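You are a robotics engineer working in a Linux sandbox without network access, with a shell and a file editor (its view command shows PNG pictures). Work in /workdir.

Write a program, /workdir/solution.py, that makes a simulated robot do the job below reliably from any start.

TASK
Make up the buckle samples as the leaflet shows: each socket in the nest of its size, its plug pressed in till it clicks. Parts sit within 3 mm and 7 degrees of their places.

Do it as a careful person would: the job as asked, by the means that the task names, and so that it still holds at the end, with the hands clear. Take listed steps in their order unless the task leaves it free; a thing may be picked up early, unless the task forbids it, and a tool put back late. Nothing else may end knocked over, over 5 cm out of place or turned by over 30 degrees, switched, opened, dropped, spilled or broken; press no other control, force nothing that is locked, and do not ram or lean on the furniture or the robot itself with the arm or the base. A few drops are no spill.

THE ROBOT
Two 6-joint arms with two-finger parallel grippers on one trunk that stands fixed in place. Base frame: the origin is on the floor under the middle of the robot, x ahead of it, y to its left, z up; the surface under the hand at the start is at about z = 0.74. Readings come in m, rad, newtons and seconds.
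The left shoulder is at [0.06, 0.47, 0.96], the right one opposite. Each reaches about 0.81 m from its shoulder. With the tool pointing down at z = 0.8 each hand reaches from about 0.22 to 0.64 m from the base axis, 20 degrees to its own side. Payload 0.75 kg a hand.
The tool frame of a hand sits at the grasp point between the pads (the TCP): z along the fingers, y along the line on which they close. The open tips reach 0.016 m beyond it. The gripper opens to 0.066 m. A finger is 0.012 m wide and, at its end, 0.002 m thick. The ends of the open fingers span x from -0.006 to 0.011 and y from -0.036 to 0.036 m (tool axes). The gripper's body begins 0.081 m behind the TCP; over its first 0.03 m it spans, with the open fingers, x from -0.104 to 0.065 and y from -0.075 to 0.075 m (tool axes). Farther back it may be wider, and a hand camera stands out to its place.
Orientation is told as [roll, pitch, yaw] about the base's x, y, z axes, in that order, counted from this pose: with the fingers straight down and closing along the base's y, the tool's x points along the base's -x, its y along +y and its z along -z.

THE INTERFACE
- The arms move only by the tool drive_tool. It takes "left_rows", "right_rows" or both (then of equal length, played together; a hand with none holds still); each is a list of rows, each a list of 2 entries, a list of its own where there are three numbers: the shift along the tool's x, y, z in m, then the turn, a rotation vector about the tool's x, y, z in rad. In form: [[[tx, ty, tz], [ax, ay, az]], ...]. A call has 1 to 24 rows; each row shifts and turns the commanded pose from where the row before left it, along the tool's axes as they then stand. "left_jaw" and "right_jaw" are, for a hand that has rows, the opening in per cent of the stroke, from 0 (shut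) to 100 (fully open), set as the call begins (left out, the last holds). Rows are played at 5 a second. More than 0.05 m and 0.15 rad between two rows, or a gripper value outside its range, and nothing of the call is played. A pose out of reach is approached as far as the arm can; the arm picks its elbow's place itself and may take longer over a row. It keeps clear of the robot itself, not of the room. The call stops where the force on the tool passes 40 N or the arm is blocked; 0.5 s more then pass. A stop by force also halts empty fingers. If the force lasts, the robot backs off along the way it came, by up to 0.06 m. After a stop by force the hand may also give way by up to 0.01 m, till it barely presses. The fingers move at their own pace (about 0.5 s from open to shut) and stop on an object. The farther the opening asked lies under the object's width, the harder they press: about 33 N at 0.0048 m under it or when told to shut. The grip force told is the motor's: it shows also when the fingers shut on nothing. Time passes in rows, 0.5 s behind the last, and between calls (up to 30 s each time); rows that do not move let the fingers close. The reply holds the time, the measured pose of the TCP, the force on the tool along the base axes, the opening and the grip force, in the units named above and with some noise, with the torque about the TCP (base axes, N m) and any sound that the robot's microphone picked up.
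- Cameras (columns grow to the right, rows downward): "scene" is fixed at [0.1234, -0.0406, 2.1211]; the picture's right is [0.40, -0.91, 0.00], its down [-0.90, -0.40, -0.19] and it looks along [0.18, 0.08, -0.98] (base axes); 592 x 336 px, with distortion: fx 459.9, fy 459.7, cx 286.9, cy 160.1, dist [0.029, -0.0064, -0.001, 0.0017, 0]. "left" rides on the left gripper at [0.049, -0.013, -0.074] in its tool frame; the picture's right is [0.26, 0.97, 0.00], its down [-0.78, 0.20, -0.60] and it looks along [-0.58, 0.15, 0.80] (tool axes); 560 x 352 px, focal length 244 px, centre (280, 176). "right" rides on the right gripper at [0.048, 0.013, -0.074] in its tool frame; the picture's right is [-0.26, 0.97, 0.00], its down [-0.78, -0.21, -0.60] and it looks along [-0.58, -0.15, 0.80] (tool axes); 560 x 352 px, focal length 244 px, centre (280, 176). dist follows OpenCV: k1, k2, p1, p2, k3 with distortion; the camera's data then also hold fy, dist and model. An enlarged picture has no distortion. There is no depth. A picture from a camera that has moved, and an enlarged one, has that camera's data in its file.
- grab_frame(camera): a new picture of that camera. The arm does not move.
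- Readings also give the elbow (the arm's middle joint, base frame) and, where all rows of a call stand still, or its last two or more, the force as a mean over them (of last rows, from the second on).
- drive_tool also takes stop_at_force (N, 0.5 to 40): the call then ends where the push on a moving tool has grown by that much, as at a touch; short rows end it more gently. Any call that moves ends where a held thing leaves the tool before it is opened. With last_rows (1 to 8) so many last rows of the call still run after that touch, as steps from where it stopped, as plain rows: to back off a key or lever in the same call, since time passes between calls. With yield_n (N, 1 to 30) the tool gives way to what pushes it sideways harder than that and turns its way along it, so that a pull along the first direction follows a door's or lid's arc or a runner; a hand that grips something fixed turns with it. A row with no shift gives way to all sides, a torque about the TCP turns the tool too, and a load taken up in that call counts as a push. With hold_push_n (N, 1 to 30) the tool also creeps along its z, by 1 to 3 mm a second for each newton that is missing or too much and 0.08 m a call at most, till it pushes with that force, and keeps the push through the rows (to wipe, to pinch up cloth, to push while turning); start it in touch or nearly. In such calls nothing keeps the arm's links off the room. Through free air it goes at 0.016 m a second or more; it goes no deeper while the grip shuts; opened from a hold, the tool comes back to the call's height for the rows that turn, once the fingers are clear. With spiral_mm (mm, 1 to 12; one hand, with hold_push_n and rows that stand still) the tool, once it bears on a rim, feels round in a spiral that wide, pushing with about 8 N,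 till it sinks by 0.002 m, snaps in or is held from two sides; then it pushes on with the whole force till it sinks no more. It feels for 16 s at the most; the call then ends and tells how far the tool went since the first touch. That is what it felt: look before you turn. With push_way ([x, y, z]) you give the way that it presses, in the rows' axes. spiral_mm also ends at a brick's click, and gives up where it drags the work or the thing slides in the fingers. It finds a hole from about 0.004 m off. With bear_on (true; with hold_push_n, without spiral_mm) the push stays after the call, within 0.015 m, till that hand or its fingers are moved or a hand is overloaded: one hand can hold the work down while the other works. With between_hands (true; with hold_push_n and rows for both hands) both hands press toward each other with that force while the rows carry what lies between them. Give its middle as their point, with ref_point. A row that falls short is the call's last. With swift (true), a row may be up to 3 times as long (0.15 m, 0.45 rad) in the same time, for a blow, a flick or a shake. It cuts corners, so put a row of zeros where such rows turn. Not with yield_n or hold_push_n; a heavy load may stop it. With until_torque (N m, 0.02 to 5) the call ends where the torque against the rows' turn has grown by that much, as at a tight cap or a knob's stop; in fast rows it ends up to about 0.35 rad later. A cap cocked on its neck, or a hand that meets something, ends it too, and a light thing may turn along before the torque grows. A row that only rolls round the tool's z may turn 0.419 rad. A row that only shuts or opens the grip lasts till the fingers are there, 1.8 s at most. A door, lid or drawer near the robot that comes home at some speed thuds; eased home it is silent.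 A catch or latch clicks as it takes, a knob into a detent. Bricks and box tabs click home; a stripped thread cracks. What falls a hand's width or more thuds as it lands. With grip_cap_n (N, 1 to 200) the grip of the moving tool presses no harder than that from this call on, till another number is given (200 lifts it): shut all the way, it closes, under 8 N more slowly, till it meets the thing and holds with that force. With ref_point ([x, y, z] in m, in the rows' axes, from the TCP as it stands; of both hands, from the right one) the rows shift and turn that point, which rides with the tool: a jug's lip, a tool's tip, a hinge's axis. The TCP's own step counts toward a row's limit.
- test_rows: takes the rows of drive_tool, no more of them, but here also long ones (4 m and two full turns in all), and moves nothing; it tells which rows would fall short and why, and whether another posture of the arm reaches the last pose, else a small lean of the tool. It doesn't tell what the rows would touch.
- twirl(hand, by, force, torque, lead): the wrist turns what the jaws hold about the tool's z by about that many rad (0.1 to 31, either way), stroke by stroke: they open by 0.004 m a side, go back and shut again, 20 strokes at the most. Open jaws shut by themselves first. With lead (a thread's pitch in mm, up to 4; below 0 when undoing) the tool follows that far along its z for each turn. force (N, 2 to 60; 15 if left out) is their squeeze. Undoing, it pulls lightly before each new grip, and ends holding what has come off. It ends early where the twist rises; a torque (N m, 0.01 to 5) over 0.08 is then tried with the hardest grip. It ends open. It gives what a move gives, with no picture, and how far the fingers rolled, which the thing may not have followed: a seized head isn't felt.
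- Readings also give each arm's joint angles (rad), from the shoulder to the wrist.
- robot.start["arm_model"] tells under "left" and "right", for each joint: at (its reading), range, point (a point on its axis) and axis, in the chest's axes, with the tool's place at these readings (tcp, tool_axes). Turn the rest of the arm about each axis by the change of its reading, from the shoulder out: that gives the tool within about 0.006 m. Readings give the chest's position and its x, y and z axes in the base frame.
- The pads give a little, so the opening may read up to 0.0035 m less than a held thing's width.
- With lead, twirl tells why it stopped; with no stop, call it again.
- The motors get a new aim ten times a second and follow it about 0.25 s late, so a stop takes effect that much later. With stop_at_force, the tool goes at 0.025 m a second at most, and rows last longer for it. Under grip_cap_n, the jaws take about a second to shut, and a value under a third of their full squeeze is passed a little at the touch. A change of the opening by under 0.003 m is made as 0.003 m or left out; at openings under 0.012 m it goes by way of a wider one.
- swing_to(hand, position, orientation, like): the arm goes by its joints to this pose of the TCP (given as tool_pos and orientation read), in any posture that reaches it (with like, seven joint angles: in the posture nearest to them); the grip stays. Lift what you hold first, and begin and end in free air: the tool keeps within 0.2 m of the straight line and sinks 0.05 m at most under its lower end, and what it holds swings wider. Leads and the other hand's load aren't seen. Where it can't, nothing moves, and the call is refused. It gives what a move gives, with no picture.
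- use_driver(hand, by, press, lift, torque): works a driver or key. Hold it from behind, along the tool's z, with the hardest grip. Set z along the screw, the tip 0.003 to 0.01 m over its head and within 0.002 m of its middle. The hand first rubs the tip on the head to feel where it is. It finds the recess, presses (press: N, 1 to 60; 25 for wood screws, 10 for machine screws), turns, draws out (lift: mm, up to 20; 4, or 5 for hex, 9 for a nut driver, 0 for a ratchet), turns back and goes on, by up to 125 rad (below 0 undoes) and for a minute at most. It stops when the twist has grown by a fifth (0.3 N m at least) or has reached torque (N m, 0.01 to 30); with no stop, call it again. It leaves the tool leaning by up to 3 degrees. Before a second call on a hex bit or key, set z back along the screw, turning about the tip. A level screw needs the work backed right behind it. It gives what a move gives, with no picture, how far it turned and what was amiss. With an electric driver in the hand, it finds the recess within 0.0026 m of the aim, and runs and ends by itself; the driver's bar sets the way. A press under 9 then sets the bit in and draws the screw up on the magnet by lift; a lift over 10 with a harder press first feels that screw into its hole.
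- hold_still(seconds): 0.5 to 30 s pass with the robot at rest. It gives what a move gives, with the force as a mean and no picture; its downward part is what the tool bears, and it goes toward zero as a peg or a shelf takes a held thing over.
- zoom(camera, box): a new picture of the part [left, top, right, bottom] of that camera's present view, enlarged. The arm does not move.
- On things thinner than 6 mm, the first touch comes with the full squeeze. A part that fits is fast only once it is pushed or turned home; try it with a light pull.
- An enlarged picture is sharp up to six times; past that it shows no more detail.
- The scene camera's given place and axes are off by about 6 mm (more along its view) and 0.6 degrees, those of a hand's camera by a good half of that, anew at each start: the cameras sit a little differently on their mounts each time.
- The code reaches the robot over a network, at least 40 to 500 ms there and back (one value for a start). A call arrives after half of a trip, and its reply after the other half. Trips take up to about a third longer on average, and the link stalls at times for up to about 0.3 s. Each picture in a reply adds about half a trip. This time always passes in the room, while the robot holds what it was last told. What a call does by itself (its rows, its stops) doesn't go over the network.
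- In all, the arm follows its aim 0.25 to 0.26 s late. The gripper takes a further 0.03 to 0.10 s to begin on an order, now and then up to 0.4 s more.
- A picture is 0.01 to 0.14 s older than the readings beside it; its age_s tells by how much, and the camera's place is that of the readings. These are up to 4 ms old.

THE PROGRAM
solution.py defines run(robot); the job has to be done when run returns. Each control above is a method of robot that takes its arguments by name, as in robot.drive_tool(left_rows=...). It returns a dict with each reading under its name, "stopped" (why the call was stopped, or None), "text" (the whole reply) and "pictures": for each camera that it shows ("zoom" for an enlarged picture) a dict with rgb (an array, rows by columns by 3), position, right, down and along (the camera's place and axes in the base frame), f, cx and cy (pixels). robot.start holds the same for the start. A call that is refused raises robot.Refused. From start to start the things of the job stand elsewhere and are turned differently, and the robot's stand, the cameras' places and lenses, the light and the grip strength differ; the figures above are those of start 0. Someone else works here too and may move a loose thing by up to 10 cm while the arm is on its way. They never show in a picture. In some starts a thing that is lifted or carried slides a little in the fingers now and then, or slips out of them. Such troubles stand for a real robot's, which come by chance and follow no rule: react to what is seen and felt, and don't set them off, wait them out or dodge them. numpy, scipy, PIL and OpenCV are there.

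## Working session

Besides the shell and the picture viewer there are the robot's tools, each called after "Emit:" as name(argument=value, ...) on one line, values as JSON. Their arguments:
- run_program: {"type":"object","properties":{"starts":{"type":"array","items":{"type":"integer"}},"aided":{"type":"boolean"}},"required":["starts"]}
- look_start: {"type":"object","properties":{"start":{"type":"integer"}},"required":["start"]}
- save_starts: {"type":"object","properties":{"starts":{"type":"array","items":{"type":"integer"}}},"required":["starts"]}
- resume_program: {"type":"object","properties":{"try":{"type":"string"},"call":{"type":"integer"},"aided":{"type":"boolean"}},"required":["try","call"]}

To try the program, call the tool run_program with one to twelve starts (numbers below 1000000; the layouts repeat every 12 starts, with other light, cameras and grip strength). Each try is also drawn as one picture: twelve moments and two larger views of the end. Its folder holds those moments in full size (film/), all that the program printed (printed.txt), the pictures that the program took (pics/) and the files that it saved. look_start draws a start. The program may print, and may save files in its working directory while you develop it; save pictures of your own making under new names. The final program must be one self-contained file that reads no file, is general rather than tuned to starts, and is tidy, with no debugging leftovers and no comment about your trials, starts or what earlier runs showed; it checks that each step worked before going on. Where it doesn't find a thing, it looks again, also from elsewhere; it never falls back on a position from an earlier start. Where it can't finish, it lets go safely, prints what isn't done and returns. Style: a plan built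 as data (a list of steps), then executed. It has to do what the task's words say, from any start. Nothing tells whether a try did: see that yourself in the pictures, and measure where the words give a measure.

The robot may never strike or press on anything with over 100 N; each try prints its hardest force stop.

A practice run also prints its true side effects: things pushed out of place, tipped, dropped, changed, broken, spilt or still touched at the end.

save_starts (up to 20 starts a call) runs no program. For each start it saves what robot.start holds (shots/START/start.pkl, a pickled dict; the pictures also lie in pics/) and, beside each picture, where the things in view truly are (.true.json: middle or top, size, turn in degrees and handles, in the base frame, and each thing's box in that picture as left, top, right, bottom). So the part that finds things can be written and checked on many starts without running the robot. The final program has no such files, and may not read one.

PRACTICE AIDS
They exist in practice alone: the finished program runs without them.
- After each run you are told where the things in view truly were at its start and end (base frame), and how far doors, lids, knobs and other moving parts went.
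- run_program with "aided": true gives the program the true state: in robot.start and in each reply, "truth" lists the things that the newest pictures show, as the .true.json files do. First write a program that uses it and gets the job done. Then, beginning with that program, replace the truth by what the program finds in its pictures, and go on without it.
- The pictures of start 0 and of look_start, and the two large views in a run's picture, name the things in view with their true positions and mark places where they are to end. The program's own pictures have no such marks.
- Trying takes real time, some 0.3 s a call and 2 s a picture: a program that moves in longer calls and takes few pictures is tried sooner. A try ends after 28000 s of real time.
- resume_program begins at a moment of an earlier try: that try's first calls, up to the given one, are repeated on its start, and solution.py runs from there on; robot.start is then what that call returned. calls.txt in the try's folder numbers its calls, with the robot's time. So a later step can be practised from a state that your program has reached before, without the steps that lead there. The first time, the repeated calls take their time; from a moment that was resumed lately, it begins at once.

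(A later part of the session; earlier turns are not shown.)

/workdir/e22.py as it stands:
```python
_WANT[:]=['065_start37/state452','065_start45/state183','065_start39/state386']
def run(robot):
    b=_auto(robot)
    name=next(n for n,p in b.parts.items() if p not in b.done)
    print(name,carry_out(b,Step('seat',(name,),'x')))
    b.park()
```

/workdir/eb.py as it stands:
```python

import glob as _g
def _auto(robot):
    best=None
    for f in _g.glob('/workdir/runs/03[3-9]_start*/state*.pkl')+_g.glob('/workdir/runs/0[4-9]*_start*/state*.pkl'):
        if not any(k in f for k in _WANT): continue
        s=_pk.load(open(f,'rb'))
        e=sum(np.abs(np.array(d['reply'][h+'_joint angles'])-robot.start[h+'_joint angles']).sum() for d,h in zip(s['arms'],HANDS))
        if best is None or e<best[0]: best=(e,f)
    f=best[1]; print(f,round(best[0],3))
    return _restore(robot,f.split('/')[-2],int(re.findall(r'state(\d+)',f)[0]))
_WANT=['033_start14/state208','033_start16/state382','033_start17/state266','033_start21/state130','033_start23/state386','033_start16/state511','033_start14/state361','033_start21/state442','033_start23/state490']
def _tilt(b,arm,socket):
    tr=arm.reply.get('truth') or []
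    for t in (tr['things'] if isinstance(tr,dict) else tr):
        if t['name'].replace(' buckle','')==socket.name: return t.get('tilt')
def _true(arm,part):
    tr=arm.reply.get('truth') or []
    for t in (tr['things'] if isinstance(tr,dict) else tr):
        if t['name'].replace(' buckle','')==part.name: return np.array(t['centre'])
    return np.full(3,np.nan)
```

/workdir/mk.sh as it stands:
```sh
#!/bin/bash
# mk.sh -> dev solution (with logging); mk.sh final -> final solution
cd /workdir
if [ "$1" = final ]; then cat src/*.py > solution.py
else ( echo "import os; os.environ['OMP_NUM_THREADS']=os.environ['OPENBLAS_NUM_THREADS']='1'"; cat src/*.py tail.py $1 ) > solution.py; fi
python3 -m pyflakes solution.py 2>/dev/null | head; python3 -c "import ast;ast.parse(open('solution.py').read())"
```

```bash
cd /workdir; cat src/h_survey.py src/i_feed.py
```

```text
# ------------------------------------------------------------------ the view from above

AREA = np.array([[0.19, 0.80], [-0.58, 0.62]])
GRAIN, LEVEL = 1.0 * MM, 0.76
HUES = {"red": (-22, 30), "wood": (-68, -22), "green": (-150, -68), "blue": (70, 175)}
PLUG_STANDS_OUT = 28 * MM
LEAFLET_WIDTH, LEAFLET_LEAN = 420, 30 * DEG


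def lens(f, centre):
    return np.array([[f, 0, centre[0]], [0, f, centre[1]], [0, 0, 1]])


def tiled_pictures(robot, camera):
    """A camera's whole picture, then enlarged tiles of it that cover the work area."""
    size = np.array(robot.start["pictures"][camera]["rgb"].shape[1::-1])
    pictures = [robot.zoom(camera=camera, box=[0, 0, *size.tolist()])["pictures"]["zoom"]]
    whole = View(pictures[0], camera_pose(pictures[0]))
    pixels = whole.project(list(product(*(np.linspace(*span, 25) for span in AREA), [LEVEL])))[0]
    pixels = pixels[whole.contains(pixels)]
    tile = np.round(size * np.clip(GRAIN * whole.f / (whole.T[2, 3] - LEVEL), 0.2, 1))

    def starts(values, axis):
        low, high = values.min(), max(values.min(), values.max() - tile[axis])
        count = int(np.ceil((high - low) / (0.95 * tile[axis]) - 0.15)) + 1
        return np.unique(np.linspace(low, high, count).clip(0, size[axis] - tile[axis]).round())

    for top in starts(pixels[:, 1], 1):
        for left in starts(pixels[np.abs(pixels[:, 1] - top - tile[1] / 2) <= tile[1] / 2, 0], 0):
            box = [int(v) for v in (left, top, left + tile[0], top + tile[1])]
            pictures.append(robot.zoom(camera=camera, box=box)["pictures"]["zoom"])
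    return pictures


def camera_correction(eye, shown, true):
    """The likeliest small move of a camera by which points lie on the lines of sight where it showed them."""
    sights = shown - eye
    across = np.eye(3) - unit(sights)[:, :, None] * unit(sights)[:, None]
    turning = np.cross(sights[:, None], np.eye(3))
    J = np.concatenate([across, across @ turning], axis=2).reshape(-1, 6)
    miss = (across @ (true - shown)[..., None]).ravel()
    step = np.linalg.solve(J.T @ J + (0.5 * MM) ** 2 * inv(spread(8, 0.6)), J.T @ miss)
    return pose(p=eye) @ step_pose(step) @ pose(p=-eye)


def against_mat(image, shown):
    """Logarithm of a picture's colours over the mat's, which is fitted as a smooth surface."""
    logs = np.log(image + 4)
    v, u = np.mgrid[-1:1:len(image[::12]) * 1j, -1:1:len(image[0, ::12]) * 1j]
    terms = np.dstack([u ** 0, u, v, u * u, u * v, v * v])
    mat = np.median(logs[shown][::29], axis=0)
    for limit in (0.25, 0.15, 0.12):
        off = logs[::12, ::12] - mat
        near = shown[::12, ::12] & (np.abs(off).max(axis=2) < limit) & (np.ptp(off, axis=2) < 0.1)
        mat = terms @ np.linalg.lstsq(terms[near], logs[::12, ::12][near], rcond=None)[0]
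    return logs - cv2.resize(np.float32(mat), image.shape[1::-1])


class Overview(View):
    """Pictures from one place joined into one that looks straight down, with its colours sorted.
    It is blind outside the pictures and behind the given solids."""

    def __init__(self, pictures, correction, solids):
        eye = (correction @ camera_pose(pictures[0]))[:3, 3]
        f, centre = (eye[2] - LEVEL) / GRAIN, (AREA[::-1, 1] - eye[1::-1]) / GRAIN
        down = np.array([[0, -1, 0], [-1, 0, 0], [0, 0, -1.0]])
        size = (np.diff(AREA)[::-1, 0] / GRAIN).round().astype(int)
        whole = joined = None
        for picture in pictures:
            H = (lens(picture["f"], (picture["cx"] - 0.5, picture["cy"] - 0.5))
                 @ (correction @ camera_pose(picture))[:3, :3].T @ down @ inv(lens(f, centre)))
            layer = cv2.warpPerspective(cv2.cvtColor(picture["rgb"], cv2.COLOR_RGB2RGBA), H, size,
                                        flags=cv2.INTER_LINEAR | cv2.WARP_INVERSE_MAP)
            in_front = np.add.outer(H[2, 1] * np.arange(size[1]), H[2, 0] * np.arange(size[0])) + H[2, 2] > 0
            inside, layer = (layer[..., 3] == 255) & in_front, layer[..., :3]
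            if whole is None:
                whole, joined, shown = layer, layer.copy(), inside
            elif inside.any():
                gain = np.median((whole[inside][::13] + 1.0) / (layer[inside][::13] + 1.0), axis=0)
                joined[inside] = (layer[inside] * gain).clip(0, 255)
        joined[~shown] = np.median(joined[shown][::29], axis=0)
        super().__init__(dict(rgb=joined, f=f, cx=centre[0] + 0.5, cy=centre[1] + 0.5), pose(down, eye))
        grid = self.on_level(np.dstack(np.meshgrid(*(np.arange(2, end, 5) for end in size))), LEVEL)
        behind = hidden(grid.reshape(-1, 3), eye, solids, 2 * MM).reshape(grid.shape[:2])
        self.blind = ~shown | (cv2.resize(np.float32(behind), size) > 0)
        self.sort_colours()

    def sort_colours(self):
        """Nothing vivid is lighter than the mat; what seems so is an overexposed white."""
        red, green, blue = np.moveaxis(against_mat(self.smooth, ~self.blind), 2, 0)
        warm, cold, light = red - green, blue - green, (red + green + blue) / 3
        vivid = np.hypot(warm, cold) > np.interp(light, (-0.12, 0), (0.25, 0.5))
        hue = np.arctan2(cold, warm) / DEG
        masks = {name: vivid & (hue > low) & (hue <= high) for name, (low, high) in HUES.items()}
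        masks["black"] = ~vivid & (light < -0.55)
        masks["white"] = ~vivid & (light >= -0.55) & (2 * warm - cold + 0.5 * light.clip(0) > 0.19)
        self.masks = {name: mask & ~self.blind for name, mask in masks.items()}
        self.dark = masks["black"] | (light < -0.7)

    def on_level(self, pixels, z):
        rays = self.ray(pixels)
        return self.T[:3, 3] + rays * (z - self.T[2, 3]) / rays[..., 2:]

    def blobs(self, mask, least, most, thread=2):
        """Outlines of the patches of a mask whose area in square millimetres is within bounds, largest first."""
        mask = cv2.morphologyEx(mask.astype(np.uint8), cv2.MORPH_OPEN, np.ones((thread, thread), np.uint8))
        mask = cv2.morphologyEx(mask, cv2.MORPH_CLOSE, np.ones((5, 5), np.uint8))
        outlines = cv2.findContours(mask, cv2.RETR_EXTERNAL, cv2.CHAIN_APPROX_NONE)[0]
        return sorted((o for o in outlines if least < cv2.contourArea(o) * (GRAIN / MM) ** 2 < most),
                      key=cv2.contourArea, reverse=True)

    def holds(self, outline):
        """Whether a patch lies inside the view, with little of its outline where the view is blind."""
        points = outline[:, 0]
        edge = np.max([sample(np.uint8(self.blind), points[None] + step) for step in product((-3, 3), (-3, 3))], axis=0)
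        return self.contains(points).all() and edge.mean() < 0.25

    def silhouette(self, shape, T, floor, border):
        """Mask of what stands out over a floor, and the pixel at its upper left."""
        hulls = [self.project(np.maximum(apply(T, hull), (-9, -9, floor)))[0] for hull in shape.hulls]
        corner = np.floor(np.vstack(hulls).min(axis=0)).astype(int) - border
        mask = np.zeros(np.ceil(np.vstack(hulls).max(axis=0) - corner + border).astype(int)[::-1], np.uint8)
        for hull in hulls:
            cv2.fillConvexPoly(mask, cv2.convexHull(np.int32((hull - corner) * 8)), 1, shift=3)
        return mask, corner

    def paint(self, colour, unknown):
        """Votes of the pixels for a thing of this colour: for one that covers them, and for one next to them."""
        own = np.float32(self.masks[colour] & ~unknown)
        votes = np.where(unknown, 0, np.maximum(2 * own - 1, 1.4 * self.dark - 1))
        return np.dstack([votes, -0.6 * own]).astype(np.float32)

    def match(self, votes, shape, T, floor, slide, rim=4):
        """How well a shape covers its colour, and a rim round it does not, when it is slid by up to
        so many pixels; and the slid pose."""
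        mask, corner = self.silhouette(shape, T, floor, rim + 1)
        around = cv2.dilate(mask, np.ones((2 * rim + 1,) * 2, np.uint8)) - mask
        kernel = np.float32(np.dstack([mask, around]) / mask.sum())
        rows, columns = (np.arange(corner[k] - slide, corner[k] + mask.shape[1 - k] + slide)
                         .clip(0, self.size[k] - 1) for k in (1, 0))
        _, best, _, at = cv2.minMaxLoc(cv2.matchTemplate(votes[np.ix_(rows, columns)], kernel, cv2.TM_CCORR))
        pixel = self.project(T[:3, 3])[0] + at - slide
        return best, pose(T[:3, :3], self.on_level(pixel, T[2, 3]))

    def covered_by(self, clouds, grow):
        """Mask of convex bodies, each given by points."""
        mask = np.zeros(self.rgb.shape[:2], np.uint8)
        for cloud in clouds:
            cv2.fillConvexPoly(mask, cv2.convexHull(np.int32(self.project(cloud)[0].round())), 1)
        return cv2.dilate(mask, np.ones((2 * grow + 1,) * 2, np.uint8)) > 0


def find_block(view, shape, colour, *play):
    """Fits of a block to the large patches of its colour, best first; play is its freedom in height and tilt."""
    votes, fits = view.paint(colour, view.blind), []
    area = shape.size[0] * shape.size[1] / MM ** 2
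    for outline in filter(view.holds, view.blobs(view.masks[colour], 0.5 * area, 3 * area, 7)):
        middle = view.on_level(cv2.minAreaRect(outline)[0], TABLE_Z + shape.size[2] / 2)
        sides = np.diff(cv2.boxPoints(cv2.minAreaRect(outline)), axis=0)
        along = max(sides, key=np.linalg.norm)
        guesses = [pose(rot(2, np.arctan2(*along) + turn * DEG), middle) for turn in range(-16, 17, 4)]
        cover, T = max((view.match(votes, shape, U, TABLE_Z, 60, 20) for U in guesses), key=lambda item: item[0])
        if cover > 0.3:
            fit = max((search_pose(shape, [view], U, level_doubt(U, 2, 2, *play), tries=4, keep=1)
                       for U in (T, T @ HALF_TURN)), key=lambda fit: fit.score)
            fits.append(fit._replace(score=fit.score + cover))
    return sorted(fits, key=lambda fit: -fit.score)


def levelled(T, eye, height):
    """Where a block truly lies that a camera, a little out of true, shows at a pose."""
    turn = Rotation.from_rotvec(np.cross(T[:3, 2], UP)).as_matrix()
    return pose(turn @ T[:3, :3], (*(eye + turn @ (T[:3, 3] - eye))[:2], height))


def find_leaflet(view, leaflet, fixture):
    """Stand the leaflet on the near edge of the largest white patch, and tell what it covers.
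    Where less than its whole width shows, it is taken to be so much wider."""
    patch = np.zeros(view.rgb.shape[:2], np.uint8)
    cv2.drawContours(patch, view.blobs(view.masks["white"] & ~view.covered_by([fixture.corners], 4), 6000, np.inf, 5)[:1],
                     -1, 1, cv2.FILLED)
    core = cv2.findNonZero(cv2.morphologyEx(patch, cv2.MORPH_OPEN, np.ones((15, 61), np.uint8)))
    if core is None:
        return patch > 0
    corners = view.on_level(cv2.approxPolyDP(cv2.convexHull(core), 2, True)[:, 0], TABLE_Z)
    sides = [sorted(ends, key=lambda end: -end[1]) for ends in zip(corners, np.roll(corners, 1, axis=0))]
    a, b = max(sides, key=lambda ends: (ends[0][1] - ends[1][1]) * (max(ends[0][0], ends[1][0]) < AREA[0, 1] - 0.02))
    edge = pose(rot(2, np.arctan2(b[0] - a[0], a[1] - b[1])), a)
    points = view.on_level(cv2.findNonZero(patch)[:, 0], TABLE_Z)
    behind, across, _ = apply(inv(edge), points).T
    if leaflet.pose is None:
        ends = np.percentile(across[np.abs(behind) < 0.015], (0, 100))
        leaflet.shape = block_shape((40, 40 + LEAFLET_WIDTH + max(0, LEAFLET_WIDTH - np.ptp(ends) / MM), 320), [])
        foot = edge @ pose(rot(1, LEAFLET_LEAN), (0, ends.mean(), 0))
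        leaflet.pose = foot @ pose(p=leaflet.shape.size * (0.5, 0, 0.5))
    return view.covered_by([points[behind > -0.003]], 2)


def stances(part, view, pixel, blocks):
    """Ways in which a part may rest at a pixel: its poses, the height of its floor and how unusual each is."""
    flat, on_edge, upside_down = rot(0, np.pi / 2), rot(1, np.pi / 2), rot(0, np.pi)
    ways = [(flat, 360, 0.0), (on_edge, 360, 0.25), (upside_down, 180, 0.3), (np.eye(3), 180, 0.0)]
    for R, turns, unusual in ways:
        height = np.abs(R[2]) @ part.shape.size
        floor, base = TABLE_Z, None
        for block in blocks:
            top = TABLE_Z + block.shape.size[2]
            spot = view.on_level(pixel, top + min(height, PLUG_STANDS_OUT) / 2)
            if box_distance(np.r_[spot[:2], top - 0.008], block) < -0.004:
                floor, base = top, block.name
        z = floor + height / 2
        if part.kind == "plug" and R[2, 2] > 0.9:
            if base != "plug holder":
                continue
            z = floor + PLUG_STANDS_OUT - height / 2
        elif base:
            unusual += 0.1
        for yaw in range(0, turns, 12):
            yield pose(rot(2, yaw * DEG) @ R, view.on_level(pixel, z)), floor, unusual


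def find_parts(view, parts, blocks, unknown, least):
    """Give each of the parts, which share a colour, the pose on a patch of its own that fits best."""
    votes, found = view.paint(parts[0].colour, unknown), []
    for outline in filter(view.holds, view.blobs(view.masks[parts[0].colour] & ~unknown, 90, 7000)[:6]):
        pixel = np.array(cv2.minAreaRect(outline)[0])
        slide = 10 + int(np.sqrt(cv2.contourArea(outline)) / 3)
        for part in parts:
            matches = [(*view.match(votes, part.shape, T, floor, slide), floor, unusual)
                       for T, floor, unusual in stances(part, view, pixel, blocks)]
            tried = []
            for cover, T, floor, unusual in sorted(matches, key=lambda item: item[3] - item[0]):
                if cover > 0.05 and len(tried) < 8 and all(gap(T, U)[1] > 20 * DEG for U in tried):
                    tried.append(T)
                    fit = fit_pose(part.shape, [view], T, T, level_doubt(T, 2, 6), floor_cover(floor), (2, 1.5, 1.2))
                    cover = view.match(votes, part.shape, fit.pose, floor, 1)[0]
                    found.append((cover + fit.score - unusual, part, fit.pose))
    taken = []
    for merit, part, T in sorted(found, key=lambda item: -item[0]):
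        pixel = view.project(T[:3, 3])[0]
        if merit > least and part.pose is None and all(np.linalg.norm(pixel - other) * GRAIN > 0.02 for other in taken):
            shift = 3 / max(0.55, unit(view.T[:3, 3] - T[:3, 3])[2]) ** 2
            sure, unsure = (shift, 5, 0.5, 0.2 if T[2, 3] < 0.77 else 1), (shift + 1, 12, 4, 12)
            part.pose, part.doubt = T, level_doubt(T, *(sure if merit > 0.97 else unsure))
            taken.append(pixel)


def floor_cover(floor):
    """Everything under a level, as a solid that hides."""
    return [np.array([[0, 0, 1, 0.002 - floor]])]


# ------------------------------------------------------------------ putting a part in

SLANTS = {"socket": (5, 3), "plug": (10, 7, 4)}
NEAR_MOUTH = np.array([1.0 * MM, 0.8 * MM, 1.5 * MM, 0.02, 0.02, 0.012])


class Feed:
    """The way of a held part into its nest or socket, told in the axes of that mouth, with y from the near rim
    to the far one. The part goes in on a slant, its lower edge leading, and is then set upright."""

    def __init__(self, arm, goal, way_round, turn, slant):
        self.arm, self.part, self.slant = arm, arm.held.part, slant
        size = self.part.shape.size
        self.depth = size[2] - HEAD * MM if self.part.kind == "plug" else NEST_DEPTH * MM
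        self.foot = pose(rot(2, turn), size * (0, 0, -0.5))
        self.to_mouth = way_round @ self.foot @ pose(p=(0, 0, self.depth))
        self.aim_at(goal)

    def aim_at(self, goal):
        self.mouth = goal @ self.to_mouth

    def awkwardness(self, things):
        tools = np.array([self.tool(0, 0, -5 * MM), self.tool(0, 0, -self.depth / 2, 0.5)])
        left = room_left(tools, *hand_points(round(self.arm.opening, 3)), things)
        return min(50, strain(self.arm, tools, exact=True).sum()) + 2000 * max(0, 0.002 - left) - 25 * self.slant

    def tool(self, x, y, z, slant=1.0):
        """The tool pose that brings the part's foot to a point, with a share of the slant."""
        return self.mouth @ pose(rot(0, -slant * self.slant), (x, y, z)) @ inv(self.arm.held.pose @ self.foot)

    def miss(self):
        """Where the part's foot is."""
        return (inv(self.mouth) @ self.arm.tool @ self.arm.held.pose @ self.foot)[:3, 3]

    def go(self, points, forces):
        """Lead the foot through points, pushing with a force in each; gives where it has got to."""
        path = self.arm.inverse(np.array([self.tool(*point) for point in points]))
        self.arm.follow(path, forces=np.asarray(forces) @ self.mouth[:3, :3].T)
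        return self.miss()

    def slide_in(self, x, y):
        """For the nest, which stands firm: slide over the rim to the far wall, then rise against that wall."""
        shares = np.r_[np.zeros(4), np.arange(1, 11) / 10, np.ones(4)]
        heights = np.r_[2, 0.5, -1, -1.5, np.linspace(-1.8, -4.5, 10), -5.5, -6.5, -7.5, -8.5] * MM
        _, y, z = self.go([(x, y + 3.5 * MM * share, z) for share, z in zip(shares, heights)],
                          [(0, 2 * share, -3 * min(1, 3 * share)) for share in shares])
        if z > -4 * MM:
            self.go([(x, y, z - 4 * MM * share, 1 - 1.4 * share) for share in np.arange(1, 9) / 8], [(0, 1.5, -3)] * 8)

    def dab_in(self, x, y):
        """For a socket, which would be dragged over: dab at the rim, a little farther across each time."""
        at, sideways = self.miss() * (1, 1, 0), np.zeros(2)
        for step in range(8):
            spot, top = np.array([x, y + 1.1 * MM * step]), at[2] + 0.8 * MM
            over = [(*at[:2], top), (*(at[:2] + spot) / 2, top)]
            down = [(*spot, at[2] - depth * MM) for depth in (-0.4, 0.5, 1.3, 2.2, 3)]
            at = self.go(over + down, np.outer((0, 0, 0, 0.2, 0.4, 0.7, 1), (*sideways, -2)))
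            if at[2] < -3.3 * MM or at[1] > 5.5 * MM:
                break
            sideways = np.clip(sideways + 250 * (spot - at[:2]), -1.5, 1.5)

    def enter(self, x, y):
        """Try once to get in, beginning over a point; tells whether the foot has sunk into the mouth."""
        self.arm.home_in(self.tool(x, y, 3.5 * MM), self.arm.held.pose @ self.foot, NEAR_MOUTH, 4)
        (self.dab_in if self.part.kind == "plug" else self.slide_in)(x, y)
        x, y, z = self.miss()
        return z < -3.3 * MM and abs(x) < 4.5 * MM and -3.5 * MM < y < 7 * MM

    def press_home(self):
        """Set the part upright and press it down; tells whether it has clicked, or stands on the nest's floor."""
        arm = self.arm
        x, y, z = self.miss() * (1, 0.4, 1)
        tools = [self.tool(x, y, z - 2 * MM, 0.5), self.tool(x, y, z - 4 * MM, 0),
                 self.tool(x, y, min(z - 5 * MM, -self.depth), 0)]
        arm.clicked = False
        arm.follow(arm.line(tools, 2.5 * MM), forces=-4 * UP)
        with suppress(Setback):
            push(arm, tools[-1], (10, 15, 20, 25, 30) if self.part.kind == "plug" else (10,))
        arm.ease(-2 * UP)
        return arm.clicked if self.part.kind == "plug" else self.miss()[2] < 4.5 * MM - self.depth

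    def back_out(self):
        self.arm.glide(shifted(self.arm.tool, (4 * MM - self.miss()[2]) * UP), step=2.5 * MM)


def handiest_feed(arm, planner):
    part, _, grasp = arm.held
    way_round = inv(planner.goal) @ planner.ending(arm, grasp.pose, grasp.width)[1]
    feeds = [Feed(arm, planner.goal, way_round, turn, slant * DEG) for turn in (0, np.pi) for slant in SLANTS[part.kind]]
    return min(feeds, key=lambda feed: feed.awkwardness(planner.things))


def push(arm, tool, forces):
    """Press straight down along a tool pose, harder and harder, until a click is heard."""
    for force in takewhile(lambda _: not arm.clicked, forces):
        sunk = apply(arm.tool, PAD)[2] - apply(tool, PAD)[2]
        aim = arm.inverse(shifted(tool, (sunk - 2 * MM) * UP))
        arm.follow([aim] * 4, forces=np.outer(force - np.array([4, 2, 0, 0]), -UP))
```

```bash
cd /workdir; sed -n 1,300p src/j_job.py
```

```text
# ------------------------------------------------------------------ the job

SEEN_WELL = 0.5
PAD_FRAME = pose(p=PAD)
NEAR_PADS = np.array([1.2 * MM] * 3 + [0.02] * 3)
AHEAD_OF_PADS = [100, 0, 440, 214]
OPEN_FINGERS = fingers_shape(FULL_OPENING / MM)
LOOKOUTS = ((0.55, 0.35), (0.36, 0.25), (0.58, 0.08), (0.36, -0.05), (0.58, -0.15), (0.45, -0.35))
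AIMS = MM * np.array([(0, -1.5), (0, -2), (0, -0.5), (1.2, -1.5), (-1.2, -1.5), (0, -3), (0, 0.5)])


def postures_facing(arm, point, heights, steepness):
    """Easy postures, drawn at random, in which the hand is within heights and its camera sees a point."""
    rng = np.random.default_rng(1)
    bearing = np.arctan2(*(point - arm.shoulder)[1::-1])
    q = rng.uniform((bearing - 0.3, -0.2, 0.7, -0.9, 0.5, -2.2), (bearing + 0.3, 1.0, 2.0, 0.9, 1.7, 2.2), (30000, 6))
    tools = arm.forward(q)
    low = lowest(tools, hand_points(FULL_OPENING, coarse=True)[0])
    sight = unit(point - (tools @ arm.mount)[:, :3, 3])
    ahead = np.sum(sight * (tools @ arm.mount @ pose(rot(0, 0.25)))[:, :3, 2], axis=1)
    facing = (ahead > 0.95) & (sight[:, 2] < -steepness)
    return q[facing & (low > heights[0]) & (low < heights[1]) & (tools[:, 0, 3] < 0.6)][:80]


def share_seen(arm, q, point):
    """How much of the table round a point the hand's camera sees past the open fingers."""
    offsets = np.array(list(product(*[np.linspace(-0.15, 0.15, 11)] * 2, [0])))
    spots = apply(inv(arm.forward(q)), point + offsets)
    free = sees(arm, spots) & ~hidden(spots, arm.mount[:3, 3], OPEN_FINGERS.solids, 3 * MM)
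    return np.average(free, weights=np.exp(-np.sum((offsets / 0.12) ** 2, axis=1)))


class Bench:
    """The two arms, the things on the table and the ways of handling them."""

    def __init__(self, robot):
        self.robot = robot
        self.arms = [Arm(robot, hand) for hand in HANDS]
        self.fixture = Thing("fixture", fixture_shape())
        self.leaflet = Thing("leaflet", None)
        self.trunk = Thing("trunk", block_shape((400, 1200, 300), []))
        self.trunk.pose = pose(p=(TRUNK_FRONT, 0, TRUNK_TOP) - self.trunk.shape.size * (0.5, 0, 0.5))
        self.holders = [Thing(kind + " holder", holder_shape(kind)) for kind in ("socket", "plug")]
        self.parts = {f"{colour} {kind}": Thing(f"{colour} {kind}", shape(colour)) for colour in WEBBING
                      for kind, shape in (("socket", socket_shape), ("plug", plug_shape))}
        self.eye = np.array(robot.start["pictures"]["scene"]["position"])
        self.homes = {arm: home_angles(arm, self.eye) for arm in self.arms}
        self.placed, self.latched, self.done = set(), set(), set()
        self.failed, self.refuted = defaultdict(list), defaultdict(list)
        self.fixture_in_scene = []
        self.surveyor = None

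    @property
    def things(self):
        everything = [self.fixture, self.leaflet, self.trunk, *self.holders, *self.parts.values()]
        return [thing for thing in everything if thing.pose is not None]

    @property
    def correction(self):
        """What takes the scene camera's given place to its true one."""
        for shown in self.fixture_in_scene:
            if np.all(np.less(gap(shown, self.fixture.pose), (0.12, 4 * DEG))):
                return camera_correction(self.eye, apply(shown, self.fixture.shape.corners), self.fixture.corners)
        return np.eye(4)

    def goal(self, part):
        """The pose in which a part belongs."""
        floor = (FIXTURE_SIZE[2] / 2 - NEST_DEPTH) * MM
        rise = part.shape.size[2] / 2
        if part.kind == "plug":
            rise = self.socket_of(part).shape.size[2] + HEAD * MM - rise
        return self.fixture.pose @ pose(p=(nest_centres()[part.colour] * MM, NEST_LINE * MM, floor + rise))

    def socket_of(self, part):
        return self.parts[part.colour + " socket"]

    def planner(self, part):
        return Planner(self.arms, part, self.goal(part), self.things, self.failed[part])

    # -- looking from above

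    def at_home(self, arm):
        return np.abs(arm.joints - self.homes[arm]).max() < 0.1

    def park(self, but=None):
        """Take the hands out of the way and out of the scene camera's view."""
        for arm in self.arms:
            if arm is not but and not self.at_home(arm):
                travel(arm, self.homes[arm] + arm.offsets, self.things)
                with suppress(self.robot.Refused):
                    arm.swing(self.homes[arm])

    def overviews(self, spots=()):
        """Views from above: the scene camera's, then the hand cameras', beginning over the given spots."""
        self.park()
        trunk = [self.trunk.box(np.eye(4))]
        arms = [solid for arm in self.arms for solid in arm.bulk(arm.angles)]
        yield Overview(tiled_pictures(self.robot, "scene"), self.correction, trunk + arms)
        for x, y in chain(spots, LOOKOUTS):
            arm = self.arms[int(y < 0)]
            self.park(but=arm)
            point = np.array([x, y, TABLE_Z])
            postures = postures_facing(arm, point, (0.93, 1.0), 0.8)
            if len(postures):
                travel(arm, max(postures, key=lambda q: share_seen(arm, q, point)), self.things, **arm.jaws(FULL_OPENING))
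                pictures = tiled_pictures(self.robot, arm.hand)
                fingers = placed(OPEN_FINGERS.solids, arm.tool)
                yield Overview(pictures, arm.tool @ arm.mount @ inv(camera_pose(pictures[0])), trunk + fingers)

    def take_stock(self, view, least):
        """Find in a view from above whatever has no pose yet."""
        fits = [(fit, holder) for holder in self.holders if holder.pose is None
                for fit in find_block(view, holder.shape, "wood") if fit.score > 1.1]
        for fit, holder in sorted(fits, key=lambda item: -item[0].score):
            if holder.pose is None and all(other.pose is None or gap(other.pose, fit.pose)[0] > 0.07 for other in self.holders):
                holder.pose = fit.pose
        blocks = [block for block in [self.fixture, *self.holders] if block.pose is not None]
        known = [part.corners for part in self.parts.values() if part.pose is not None]
        unknown = view.blind | find_leaflet(view, self.leaflet, self.fixture) | view.covered_by(known, 2)
        for colour in WEBBING:
            sought = [part for part in self.parts.values() if part.colour == colour and part.pose is None]
            if sought:
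                alike = (colour == "white") & view.covered_by([self.fixture.corners], 1)
                find_parts(view, sought, blocks, unknown | alike, least)

    def refute(self, thing):
        """Note that a closer look did not show a thing where it was thought to be."""
        self.refuted[thing].append(thing.centre)
        thing.pose = None

    def believable(self, thing, T, number):
        """A spot that has been refuted counts again only in so many views later."""
        near = [np.linalg.norm(spot - T[:3, 3]) < 0.3 * thing.shape.size.max() for spot in self.refuted[thing]]
        return sum(near) <= number

    def survey(self, *sought):
        """Look afresh where the loose things are; one that is out of sight keeps its last known pose.
        Go on looking, from other places, till those sought are found."""
        spots = [spot[:2] for part in sought for spot in self.refuted[part][-1:]]
        loose = {self.leaflet, *self.holders, *self.parts.values()} - self.placed
        views = ((view, least) for least in (0.85, 0.55) for view in self.overviews(spots))
        for number, (view, least) in enumerate(views):
            known = {thing: thing.pose for thing in loose}
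            for thing in loose if number == 0 else ():
                thing.pose = None
            self.take_stock(view, least)
            for thing in loose:
                if thing.pose is None or not self.believable(thing, thing.pose, number):
                    thing.pose = known[thing]
            if all(part.pose is not None for part in sought):
                return
        raise Setback("nowhere to be seen: " + ", ".join(part.name for part in sought if part.pose is None))

    # -- looking from the hands

    def covers(self, arm, target):
        """Solids, in the tool's axes, that may hide a thing from the hand's camera."""
        solids = fingers_shape(arm.opening / MM).solids
        if arm.held and arm.held.part is not target:
            solids = solids + placed(arm.held.part.shape.solids, arm.held.pose)
        if target.pose is not None:
            solids = solids + [thing.box(arm.tool) for thing in self.things if thing not in (target, self.leaflet, self.trunk)
                               and box_distance(thing.centre, target) < 0.06 + thing.shape.size.max() / 2
                               and (target is not self.fixture or thing.kind != "holder")]
        return solids

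    def see(self, arm, thing, box=None, learn=True, rivals=()):
        """The pose of a thing as the hand's camera shows it, or None if it is not there.
        Rivals are other poses that it may have, in its own axes."""
        expected = seen, _, doubt = self.surveyor.expect(arm, thing)
        border = 0.008 + 3 * np.sqrt(np.diag(doubt)[:3].max())
        view = arm.look(picture_box(arm, apply(seen, thing.shape.corners), border) if box is None else box)
        covers = self.covers(arm, thing)
        fit = search_pose(thing.shape, [view], seen, doubt, covers)
        to_beat = fit.score + 0.1
        for rival in rivals if fit.score < 0.75 else ():
            back = adjoint(inv(rival))
            other = search_pose(thing.shape, [view], seen @ rival, back @ doubt @ back.T, covers)
            if other.score > to_beat:
                fit, learn, to_beat = other, False, other.score
        if fit.score < (0.8 if thing is self.fixture else 1) * SEEN_WELL or fit.count < 50:
            return None
        if learn:
            self.surveyor.learn(expected, fit)
        return arm.tool @ fit.pose

    def see_held(self, arm):
        """Find how the part sits in the fingers. It is thought to have moved far only where that fits
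        the picture clearly better."""
        part, T, grasp = arm.held
        view = arm.look(picture_box(arm, apply(T, part.shape.corners), 0.012))
        covers = self.covers(arm, part)
        fit = fit_pose(part.shape, [view], T, T, doubt_about(T, PAD_FRAME, (0.7, 0.4, 0.7), (0.8, 2, 0.8)), covers)
        for play in (1, 2):
            doubt = doubt_about(T, PAD_FRAME, (2 * play, 0.6, 2 * play), play * np.array([2, 6, 2]))
            wide = search_pose(part.shape, [view], T, doubt, covers, 32 * play, 10)
            fit = wide if wide.score > fit.score + 0.04 else fit
            if fit.score > 0.7:
                break
        if fit.score < 0.3:
            arm.set_jaws(0)
            raise Setback(f"the {part.name} is not in the hand as it should be")
        arm.held = Grip(part, fit.pose, grasp)

    def see_mouth(self, arm, part):
        """The pose in which the held part belongs, from where its nest or its socket is now seen."""
        fixture = self.see(arm, self.fixture, AHEAD_OF_PADS)
        goal = self.goal(part) if fixture is None else fixture @ inv(self.fixture.pose) @ self.goal(part)
        if part.kind == "socket":
            return goal
        socket = self.socket_of(part)
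        upright = goal @ inv(self.goal(part)) @ self.goal(socket)
        T = inv(arm.tool) @ upright @ inv(self.goal(socket)) @ socket.pose
        view = arm.look(picture_box(arm, apply(T, socket.shape.corners), 0.008))
        fit = search_pose(socket.shape, [view], T, nested_doubt(socket, socket), self.covers(arm, socket))
        if fit.score > SEEN_WELL and fit.count > 50:
            T = fit.pose
        mouth = apply(arm.tool @ T, socket.shape.size * (0, 0, 0.5))
        return shifted(goal, mouth - apply(upright, socket.shape.size * (0, 0, 0.5)))

    # -- handling

    def hover(self, part, pick):
        """Bring the open hand over a part."""
        self.park(but=pick.arm)
        high = lookout(pick.arm, back_from(part.pose @ pick.grasp.pose, 0.04), part.centre, self.things)
        travel(pick.arm, pick.arm.inverse(high), self.things, **pick.arm.jaws(FULL_OPENING))

    def locate(self, arm, part, rivals=()):
        T = self.see(arm, part, rivals=rivals)
        if T is None:
            self.refute(part)
            raise Setback(f"the {part.name} is not where it seemed to be")
        part.pose, part.doubt = T, level_doubt(T, 1, 1, 0.5, 0.5)

    def come_near(self, part, pick):
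        """Bring the hand down to just short of a part and find the part once more."""
        tools = [back_from(part.pose @ pick.grasp.pose, back) for back in (0.04, 0.022)]
        pick.arm.glide(*tools, step=0.01, **pick.arm.jaws(pick.opening))
        self.locate(pick.arm, part)
        return part.pose @ pick.grasp.pose

    def move(self, part, choose):
        """Look for a part, choose a pick and carry it out; it is chosen anew if the part lies otherwise than it seemed."""
        self.survey(part)
        for _ in range(3):
            pick, seemed = choose(self.planner(part)), part.pose
            if not pick.arm:
                raise Setback(f"the {part.name} cannot be gripped")
            self.failed[part].append(pick)
            self.hover(part, pick)
            self.locate(pick.arm, part, other_stances(part))
            if np.all(np.less(gap(seemed, part.pose), (12 * MM, 20 * DEG))):
                break
            self.failed[part].pop()
        else:
            raise Setback(f"the {part.name} lies otherwise at every look")
        if pick.slid is not None:
            return self.slide(part, pick)
        self.take(part, pick)
        (self.insert if pick.grasp.final else self.set_down)(pick.arm)
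        self.failed[part].pop()

    def slide(self, part, pick):
        """Set the fingertips on a part that lies flat and draw it over the table."""
        arm, tool = pick.arm, self.come_near(part, pick)
        arm.glide(shifted(tool, 5 * MM * UP), step=4 * MM)
        arm.home_in(shifted(tool, 5 * MM * UP), PAD_FRAME, NEAR_PADS, 3)
        arm.follow(arm.line([tool], 2 * MM), forces=-3 * UP)
        arm.follow(arm.line(pick.slid, 3 * MM), forces=-5 * UP)
        arm.ease(0 * UP)
        self.lift(arm)

    def take(self, part, pick):
        """Grip a part, lift it and see how it sits."""
        arm, grasp, tool = pick.arm, pick.grasp, self.come_near(part, pick)
        for back, tries in ((0.012, 3), (0, 4)):
            arm.glide(back_from(tool, back), step=4 * MM)
            arm.home_in(back_from(tool, back), PAD_FRAME, NEAR_PADS, tries)
        if gap(tool @ PAD_FRAME, arm.tool @ PAD_FRAME)[0] > 4.5 * MM:
            raise Setback(f"the {arm.hand} hand did not get round the {part.name}")
        hold = inv(arm.tool) @ part.pose
        arm.set_jaws(0, 5)
        if not -4 * MM < arm.opening - part.shape.size[np.argmax(np.abs(hold[1, :3]))] < 12 * MM:
            raise Setback(f"the {arm.hand} hand missed the {part.name}")
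        hold[1, 3] -= apply(hold, apply(grasp.pose, PAD))[1]
        arm.held, part.pose = Grip(part, hold, grasp), None
        self.lift(arm)
        self.see_held(arm)

    def lift(self, arm):
        """Raise the hand, straight up if the arm reaches there."""
        above = shifted(arm.tool, RISE * UP)
        arm.glide(above if arm.inverse(above)[2] > 0.5 else raised(arm, arm.tool), step=5 * MM)

    def carry(self, arm, tool):
        """Take what the hand holds over the other things and down to a tool pose."""
        travel(arm, arm.inverse(raised(arm, tool)), self.things)
```

```bash
cd /workdir; sed -n 301,600p src/j_job.py
```

```text
        arm.glide(tool, step=0.01)
        if arm.lost_hold():
            raise Setback(f"the {arm.held.part.name} slipped out")

    def let_go(self, arm, room):
        arm.held = None
        arm.set_jaws(arm.opening + room)
        arm.glide(back_from(arm.tool, 0.035), step=6 * MM)

    def set_down(self, arm):
        """Put the held part on a free bit of the table from which it can go on."""
        part, _, grasp = arm.held
        place = self.planner(part).parking(arm, grasp.pose, grasp.width)[1]
        if place is None:
            raise Setback(f"there is no place for the {part.name}")

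        def lowered(height):
            tool = place @ inv(arm.held.pose)
            if not arm.allows(arm.inverse(np.array([tool, shifted(tool, RISE * UP)]))).all():
                tool = place @ grasp.pose
            return shifted(tool, UP * (TABLE_Z + height - lowest(tool, outline_of(arm, False)[0])))

        self.carry(arm, lowered(0.02))
        with suppress(Setback):
            self.see_held(arm)
        arm.glide(lowered(0.006), step=4 * MM)
        arm.glide(lowered(-2.5 * MM), step=2 * MM, free=False)
        self.let_go(arm, 14 * MM)

    def feed(self, arm, way):
        """Work the held part into its nest or socket until it is home, looking anew before each try."""
        part = arm.held.part
        for x, y in AIMS:
            arm.glide(way.tool(x, y, 7 * MM), step=4 * MM)
            self.see_held(arm)
            way.aim_at(self.see_mouth(arm, part))
            if way.enter(x, y) and way.press_home():
                return
            way.back_out()
        raise Setback(f"the {part.name} did not go in")

    def insert(self, arm):
        """Take the held part to its nest or socket, put it in and let go. One that leaves the fingers
        over that place is first looked for there."""
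        part, socket = arm.held.part, self.socket_of(arm.held.part)
        way = handiest_feed(arm, self.planner(part))
        try:
            self.carry(arm, way.tool(0, 0, 0.02))
            self.see_held(arm)
            way.aim_at(self.see_mouth(arm, part))
            self.done.discard(socket)
            self.feed(arm, way)
        except Setback:
            if not arm.lost_hold() or np.linalg.norm(way.miss()[:2]) > 0.025:
                raise
        else:
            self.latched.add(part)
        if part is not socket:
            self.done.add(socket)
        part.pose = self.goal(part)
        self.placed.add(part)
        self.let_go(arm, 8 * MM)
        self.confirm(arm, part)

    def confirm(self, arm, part):
        """See that a part which was let go stands in its nest or socket. It is done if it is home there."""
        socket, goal = self.socket_of(part), self.goal(part)
        loose = part is not socket and part not in self.latched
        part.pose, part.doubt = shifted(goal, 3 * MM * loose * UP), nested_doubt(part, socket, 4 if loose else 0.5)
        self.see(arm, self.fixture, AHEAD_OF_PADS)
        T = self.see(arm, part, learn=False)
        if T is None or gap(T, goal)[0] > (20 if loose else 4.5) * MM:
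            raise Setback(f"the {part.name} is not in its place")
        if loose:
            part.pose = T
            return
        lean = np.clip(pose_step(inv(goal) @ T)[3], -0.06, 0.06) if part is socket else 0
        pivot = pose(p=(0, 0, NEST_DEPTH * MM / 2 - part.shape.size[2] / 2))
        part.pose = goal @ pivot @ pose(rot(0, lean)) @ inv(pivot)
        self.done.add(part)

    def finish(self, part):
        """Look again at a part that was let go in its place, and press on a plug that has not clicked."""
        touches = self.planner(part).touches(apply(part.pose, part.shape.size * (0, 0, 0.5)), 0.0)
        if not touches:
            raise Setback(f"the {part.name} is out of reach")
        pick = touches[0][0]
        arm = pick.arm
        self.failed[part].append(pick)
        self.hover(part, pick)
        try:
            self.confirm(arm, part)
        except Setback:
            if part not in self.latched:
                part.pose = None
                self.placed.discard(part)
                self.done.discard(self.socket_of(part))
            raise
        if part not in self.done:
            tool = self.come_near(part, pick)
            arm.glide(shifted(tool, 4 * MM * UP), step=4 * MM)
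            arm.home_in(shifted(tool, 4 * MM * UP), PAD_FRAME, NEAR_PADS, 4)
            arm.clicked = False
            with suppress(Setback):
                arm.follow(arm.line([tool], 2 * MM), forces=-4 * UP)
                push(arm, tool, (10, 15, 20, 25, 30, 35))
            if arm.clicked:
                self.latched.add(part)
            arm.ease(0 * UP)
            self.lift(arm)

    def recover(self):
        """After a setback: put down what is still held, and clear the hands."""
        for arm in self.arms:
            for _ in range(3):
                if arm.held and not arm.lost_hold():
                    with suppress(Setback, self.robot.Refused):
                        self.lift(arm)
                        self.set_down(arm)
            if not self.at_home(arm):
                with suppress(Setback, self.robot.Refused):
                    self.let_go(arm, 8 * MM)

    # -- the steps of the plan

    def fold_arms(self):
        for arm in self.arms:
            with suppress(self.robot.Refused):
                arm.swing(self.homes[arm])
        self.park()

    def find_fixture(self):
        fixture, self.fixture_in_scene = self.fixture, []
        for number, view in enumerate(self.overviews()):
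            fits = find_block(view, fixture.shape, "white", 10, 3 if number else 0.6)
            shown = [fit.pose for fit in fits if fit.score > 0.9]
            if number == 0:
                self.fixture_in_scene = shown
            for T in shown:
                if self.believable(fixture, T, number):
                    fixture.pose = levelled(T, view.T[:3, 3], TABLE_Z + fixture.shape.size[2] / 2)
                    steepness = unit(view.T[:3, 3] - fixture.centre)[2]
                    fixture.doubt = level_doubt(T, 25, 4) if number else level_doubt(T, 10 / steepness ** 2, 0.7 / steepness)
                    return
        raise Setback("the fixture is nowhere to be seen")

    def calibrate(self, arm):
        """Let a hand see the fixture from several postures, to learn the errors of its joint readings."""
        ends = apply(self.fixture.pose, [(-0.08, 0, 0), (0, 0, 0), (0.08, 0, 0)])
        point = min(ends, key=lambda end: np.linalg.norm(end - arm.shoulder))
        postures = list(postures_facing(arm, point, (SAFE_Z + 0.005, SAFE_Z + 0.05), 0.6))
        mounted, seen = False, 0
        for _ in range(min(10, len(postures))):
            gains = [np.linalg.slogdet(self.surveyor.leverage(arm, q, self.fixture)[2])[1] for q in postures]
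            travel(arm, postures.pop(int(np.argmax(gains))), self.things, **arm.jaws(FULL_OPENING))
            mounted = mounted or calibrate_mount(arm)
            seen += mounted and self.see(arm, self.fixture, [0, 0, *HAND_PICTURE]) is not None
            if seen == 3:
                return self.park()
        self.refute(self.fixture)
        raise Setback(f"the {arm.hand} hand cannot find the fixture")

    def get_bearings(self):
        """Find the fixture and reckon both arms from it."""
        self.find_fixture()
        self.surveyor = Surveyor(self.arms, self.fixture)
        self.survey()
        for arm in self.arms:
            self.calibrate(arm)
        self.surveyor.pin_fixture()

    def gets_harder(self, part):
        """Whether a part is much easier to fetch now than once the parts before it stand in the fixture."""
        earlier = list(takewhile(lambda other: other is not part, self.parts.values()))
        later = [thing for thing in self.things if thing not in earlier]
        for other in earlier:
            later.append(Thing(other.name, other.shape))
            later[-1].pose = self.goal(other)
        cost = Planner(self.arms, part, self.goal(part), later).pick().cost
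        return cost > 7 and self.planner(part).detour(cost - 1).arm is not None

    def clear_way(self):
        """Fetch out the parts that the finished buckles would shut in."""
        with suppress(Setback):
            self.survey(*self.parts.values())
        for part in self.parts.values():
            for _ in range(3):
                if part.pose is None or not self.gets_harder(part):
                    break
                self.move(part, Planner.detour)
                self.survey(part)

    def seat(self, name):
        """Bring a part to its place, by way of handier spots if need be."""
        part = self.parts[name]
        if part.kind == "plug":
            self.seat(self.socket_of(part).name)
        for _ in range(8):
            if part in self.done:
                return
            if part in self.placed:
                self.finish(part)
            else:
                self.move(part, Planner.pick)
        raise Setback(f"the {name} did not come home")


def other_stances(part):
    """Poses, in a part's own axes, in which it looks much the same from above."""
    turns = (90, 180, 270) if part.kind == "socket" else (180,)
    poses = part.pose @ np.array([pose(rot(1, turn * DEG)) for turn in turns])
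    poses = shifted(poses, np.outer(part.corners[:, 2].min() - lowest(poses, part.shape.corners), UP))
    return [inv(part.pose) @ T for T in poses if T[2, 2] > -0.5]


def nested_doubt(part, socket, height_mm=0.5):
    """Covariance of a part in its nest, where it can lean a little."""
    below = part.shape.size[2] / 2 if part is socket else socket.shape.size[2] + HEAD * MM - part.shape.size[2] / 2
    return doubt_about(np.eye(4), pose(p=(0, 0, NEST_DEPTH * MM / 2 - below)), (0.5, 0.5, height_mm), (2.5, 0.6, 0.6))


# ------------------------------------------------------------------ the plan

Step = namedtuple("Step", "action arguments words needed", defaults=[True])
ATTEMPTS = 6


def make_plan():
    plan = [Step("fold_arms", (), "folding the arms"),
            Step("get_bearings", (), "finding the fixture and calibrating the arms"),
            Step("clear_way", (), "fetching out parts that would be shut in", needed=False)]
    for colour, width in WEBBING.items():
        plan += [Step("seat", (colour + " socket",), f"the {colour} socket into the {width} mm nest"),
                 Step("seat", (colour + " plug",), f"the {colour} plug into its socket")]
    return plan + [Step("park", (), "clearing the hands")]


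def carry_out(bench, step):
    """Try a step until it has worked, recovering from each setback; tells whether it did."""
    for _ in range(ATTEMPTS):
        try:
            getattr(bench, step.action)(*step.arguments)
            return True
        except (Setback, bench.robot.Refused) as setback:
            print(f"Setback at {step.words}: {setback}.")
            bench.recover()
    return False


def run(robot):
    bench, plan = Bench(robot), make_plan()
    for number, step in enumerate(plan):
        if not carry_out(bench, step) and step.needed:
            with suppress(Setback, robot.Refused):
                bench.park()
            print("Not done: " + "; ".join(left.words for left in plan[number:]) + ".")
            return
    print("All five buckles are made up.")
```

```bash
cd /workdir; ./mk.sh "eb.py e22.py"; ls runs | tail -20; grep -n "" runs/065_start37/calls.txt | sed -n 448,456p
```

```text
058_start210
058_start211
059_start207
060_start207
061_start207
062_start207
063_start207
064_start207
065_start36
065_start37
065_start38
065_start39
065_start40
065_start41
065_start42
065_start43
065_start44
065_start45
066_start37
067_start45
448:448 723.2 s drive_tool
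449:449 724.3 s drive_tool
450:450 725.9 s drive_tool
451:451 727.4 s drive_tool
452:452 729.5 s drive_tool
453:453 734.9 s drive_tool
454:454 735.9 s swing_to
455:455 736.0 s zoom
456:456 736.2 s zoom
```

Emit:
resume_program(try="065_start37", call=452, aided=true)

```text
start 37: the program ran to its end; ended at 893 s after 96 calls; force stops 0; side effects: none; picture: runs/068_start37/film.png
truly, at the start (base frame, m): white buckle socket middle [0.572, 0.309, 0.76], turned 37.0 degrees; red buckle socket middle [0.651, -0.044, 0.761], turned -126.0 degrees; blue buckle socket middle [0.417, 0.047, 0.762], turned 42.0 degrees; green buckle socket middle [0.371, 0.083, 0.764], turned -86.0 degrees; black buckle socket middle [0.632, 0.269, 0.766], turned 72.0 degrees; white buckle plug middle [0.396, -0.315, 0.745], turned 134.0 degrees; red buckle plug middle [0.477, -0.071, 0.746], turned -5.0 degrees; blue buckle plug middle [0.677, -0.281, 0.778], turned -86.0 degrees; green buckle plug middle [0.533, -0.29, 0.777], turned -86.0 degrees; black buckle plug middle [0.629, -0.284, 0.774], turned -86.0 degrees; socket holder middle [0.551, 0.195, 0.748], turned -90.0 degrees
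truly, at the end (base frame, m): white buckle socket middle [0.542, 0.081, 0.77], turned 90.0 degrees; red buckle socket middle [0.542, 0.029, 0.771], turned -90.0 degrees; blue buckle socket middle [0.542, -0.028, 0.772], turned 90.0 degrees; green buckle socket middle [0.371, 0.083, 0.764], turned -86.0 degrees; black buckle socket middle [0.632, 0.269, 0.766], turned 72.0 degrees; white buckle plug middle [0.542, 0.081, 0.79], turned 90.0 degrees; red buckle plug middle [0.542, 0.029, 0.791], turned 90.0 degrees; blue buckle plug middle [0.542, -0.028, 0.792], turned -90.0 degrees; green buckle plug middle [0.533, -0.29, 0.777], turned -86.0 degrees; black buckle plug middle [0.629, -0.284, 0.774], turned -86.0 degrees
/workdir/runs/065_start37/state452.pkl 0.038
blue plug True
```

```bash
cd /workdir; grep -v "forced\|home_in" runs/068_start37/log.txt | cut -c1-200 | head -70
```

```text
c452 -- seat blue plug real 0 cpu 0
c452 -- seat blue socket real 0 cpu 0
c461 v1 stock t2.6 missing [] eye [ 0.26 -0.22  1.88]
c461 PICK blue plug right Z skew41 op+0 [45 lo q 1.18 0.77 0.41 0.46 -0.55] slide to [ 0.601 -0.124  0.754] c19.2 t0.0 at [ 0.644 -0.006  0.746] up 1
c464    v2 see search blue plug 0.83 629 [-0.9 -0.9 -0.7 | -0.1 0.1 0.0]
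c464 -- slide real 18 cpu 7
c466    v3 see search blue plug 0.84 519 [-0.2 0.5 0.0 | 0.1 0.2 -0.1]
c472   TRUE blue plug [ 0.613 -0.068  0.746] 95.0 tilt 90
c473   TRUE blue plug [ 0.614 -0.069  0.746] 90.0 tilt 90
c486 v4 stock t2.7 missing [] eye [ 0.26 -0.22  1.88]
c486 PICK blue plug right E skew29 op+0 [30 lo q 1.11 0.78 -0.10 0.73 0.18] slide to [ 0.612 -0.121  0.754] c7.0 t0.0 at [ 0.621 -0.067  0.746] up 1
c489    v5 see search blue plug 0.83 626 [0.0 -0.5 -1.1 | -0.2 0.1 0.1]
c489 -- slide real 48 cpu 14
c491    v6 see search blue plug 0.81 498 [-0.2 0.5 0.1 | -0.1 0.1 0.0]
c497   TRUE blue plug [ 0.609 -0.114  0.746] 92.0 tilt 90
c510 v7 stock t2.8 missing [] eye [ 0.26 -0.22  1.88]
c510 PICK blue plug right E skew0 op+12 [30 lo q 1.05 0.96 -0.45 0.75 0.91] [60 hi q 1.00 1.15 -1.36 0.82 -1.25] c1.8 t0.0 at [ 0.615 -0.113  0.746] up 1
c513    v8 see search blue plug 0.85 581 [0.5 -0.2 -1.5 | -0.2 0.1 0.1]
c513 -- take real 71 cpu 19
c515    v9 see search blue plug 0.86 499 [-0.3 0.1 0.2 | -0.2 0.0 0.2]
c518   jaws 0.0 -> 41.0, 27 N
c520    v10 see_held fit blue plug 0.82 498 [0.2 0.2 -0.1 | -0.0 -0.6 -0.2]
c520    v11 see_held search blue plug 0.82 498 [0.2 0.2 -0.1 | -0.0 -0.6 -0.2]
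c520   TILT blue plug est 89.6 true 90
c520 -- insert real 78 cpu 19
c525    v12 see_held fit blue plug 0.73 498 [-0.0 -0.0 -0.1 | 0.1 -0.0 0.0]
c525    v13 see_held search blue plug 0.73 498 [-0.0 -0.0 -0.1 | 0.1 -0.0 0.0]
c525   TILT blue plug est 10.1 true 11
c526    v14 see search fixture 0.00 0 [0.0 0.0 0.0 | 0.0 -0.0 -0.0]
c527    v15 see_mouth search blue socket 0.86 194 [-0.2 0.8 -0.4 | -0.2 -0.2 -0.3]
c529    v16 see_held fit blue plug 0.74 497 [-0.0 0.0 0.0 | 0.0 0.0 -0.0]
c529    v17 see_held search blue plug 0.74 497 [-0.0 0.0 0.0 | 0.0 0.0 -0.0]
c529   TILT blue plug est 10.0 true 10
c530    v18 see search fixture 0.36 5 [-0.1 0.2 0.2 | 0.0 0.0 -0.0]
c531    v19 see_mouth search blue socket 0.86 191 [-0.1 0.9 -0.3 | -0.2 -0.1 -0.2]
c536   ENTER True slant 10
c539   HEARD : snap
c540   PRESSED True
c540 -- let_go real 101 cpu 21
c541   TRUE blue plug [ 0.542 -0.028  0.792] -90.0 tilt 0
c541   jaws 49.0 -> 48.8, 0 N
c542 -- confirm real 103 cpu 21
c543    v20 see search fixture 0.62 193 [-0.3 0.2 0.0 | 0.0 -0.1 0.2]
c544    v21 see search blue plug 0.93 300 [-0.1 0.4 -0.4 | -0.1 -0.0 -0.0]
```

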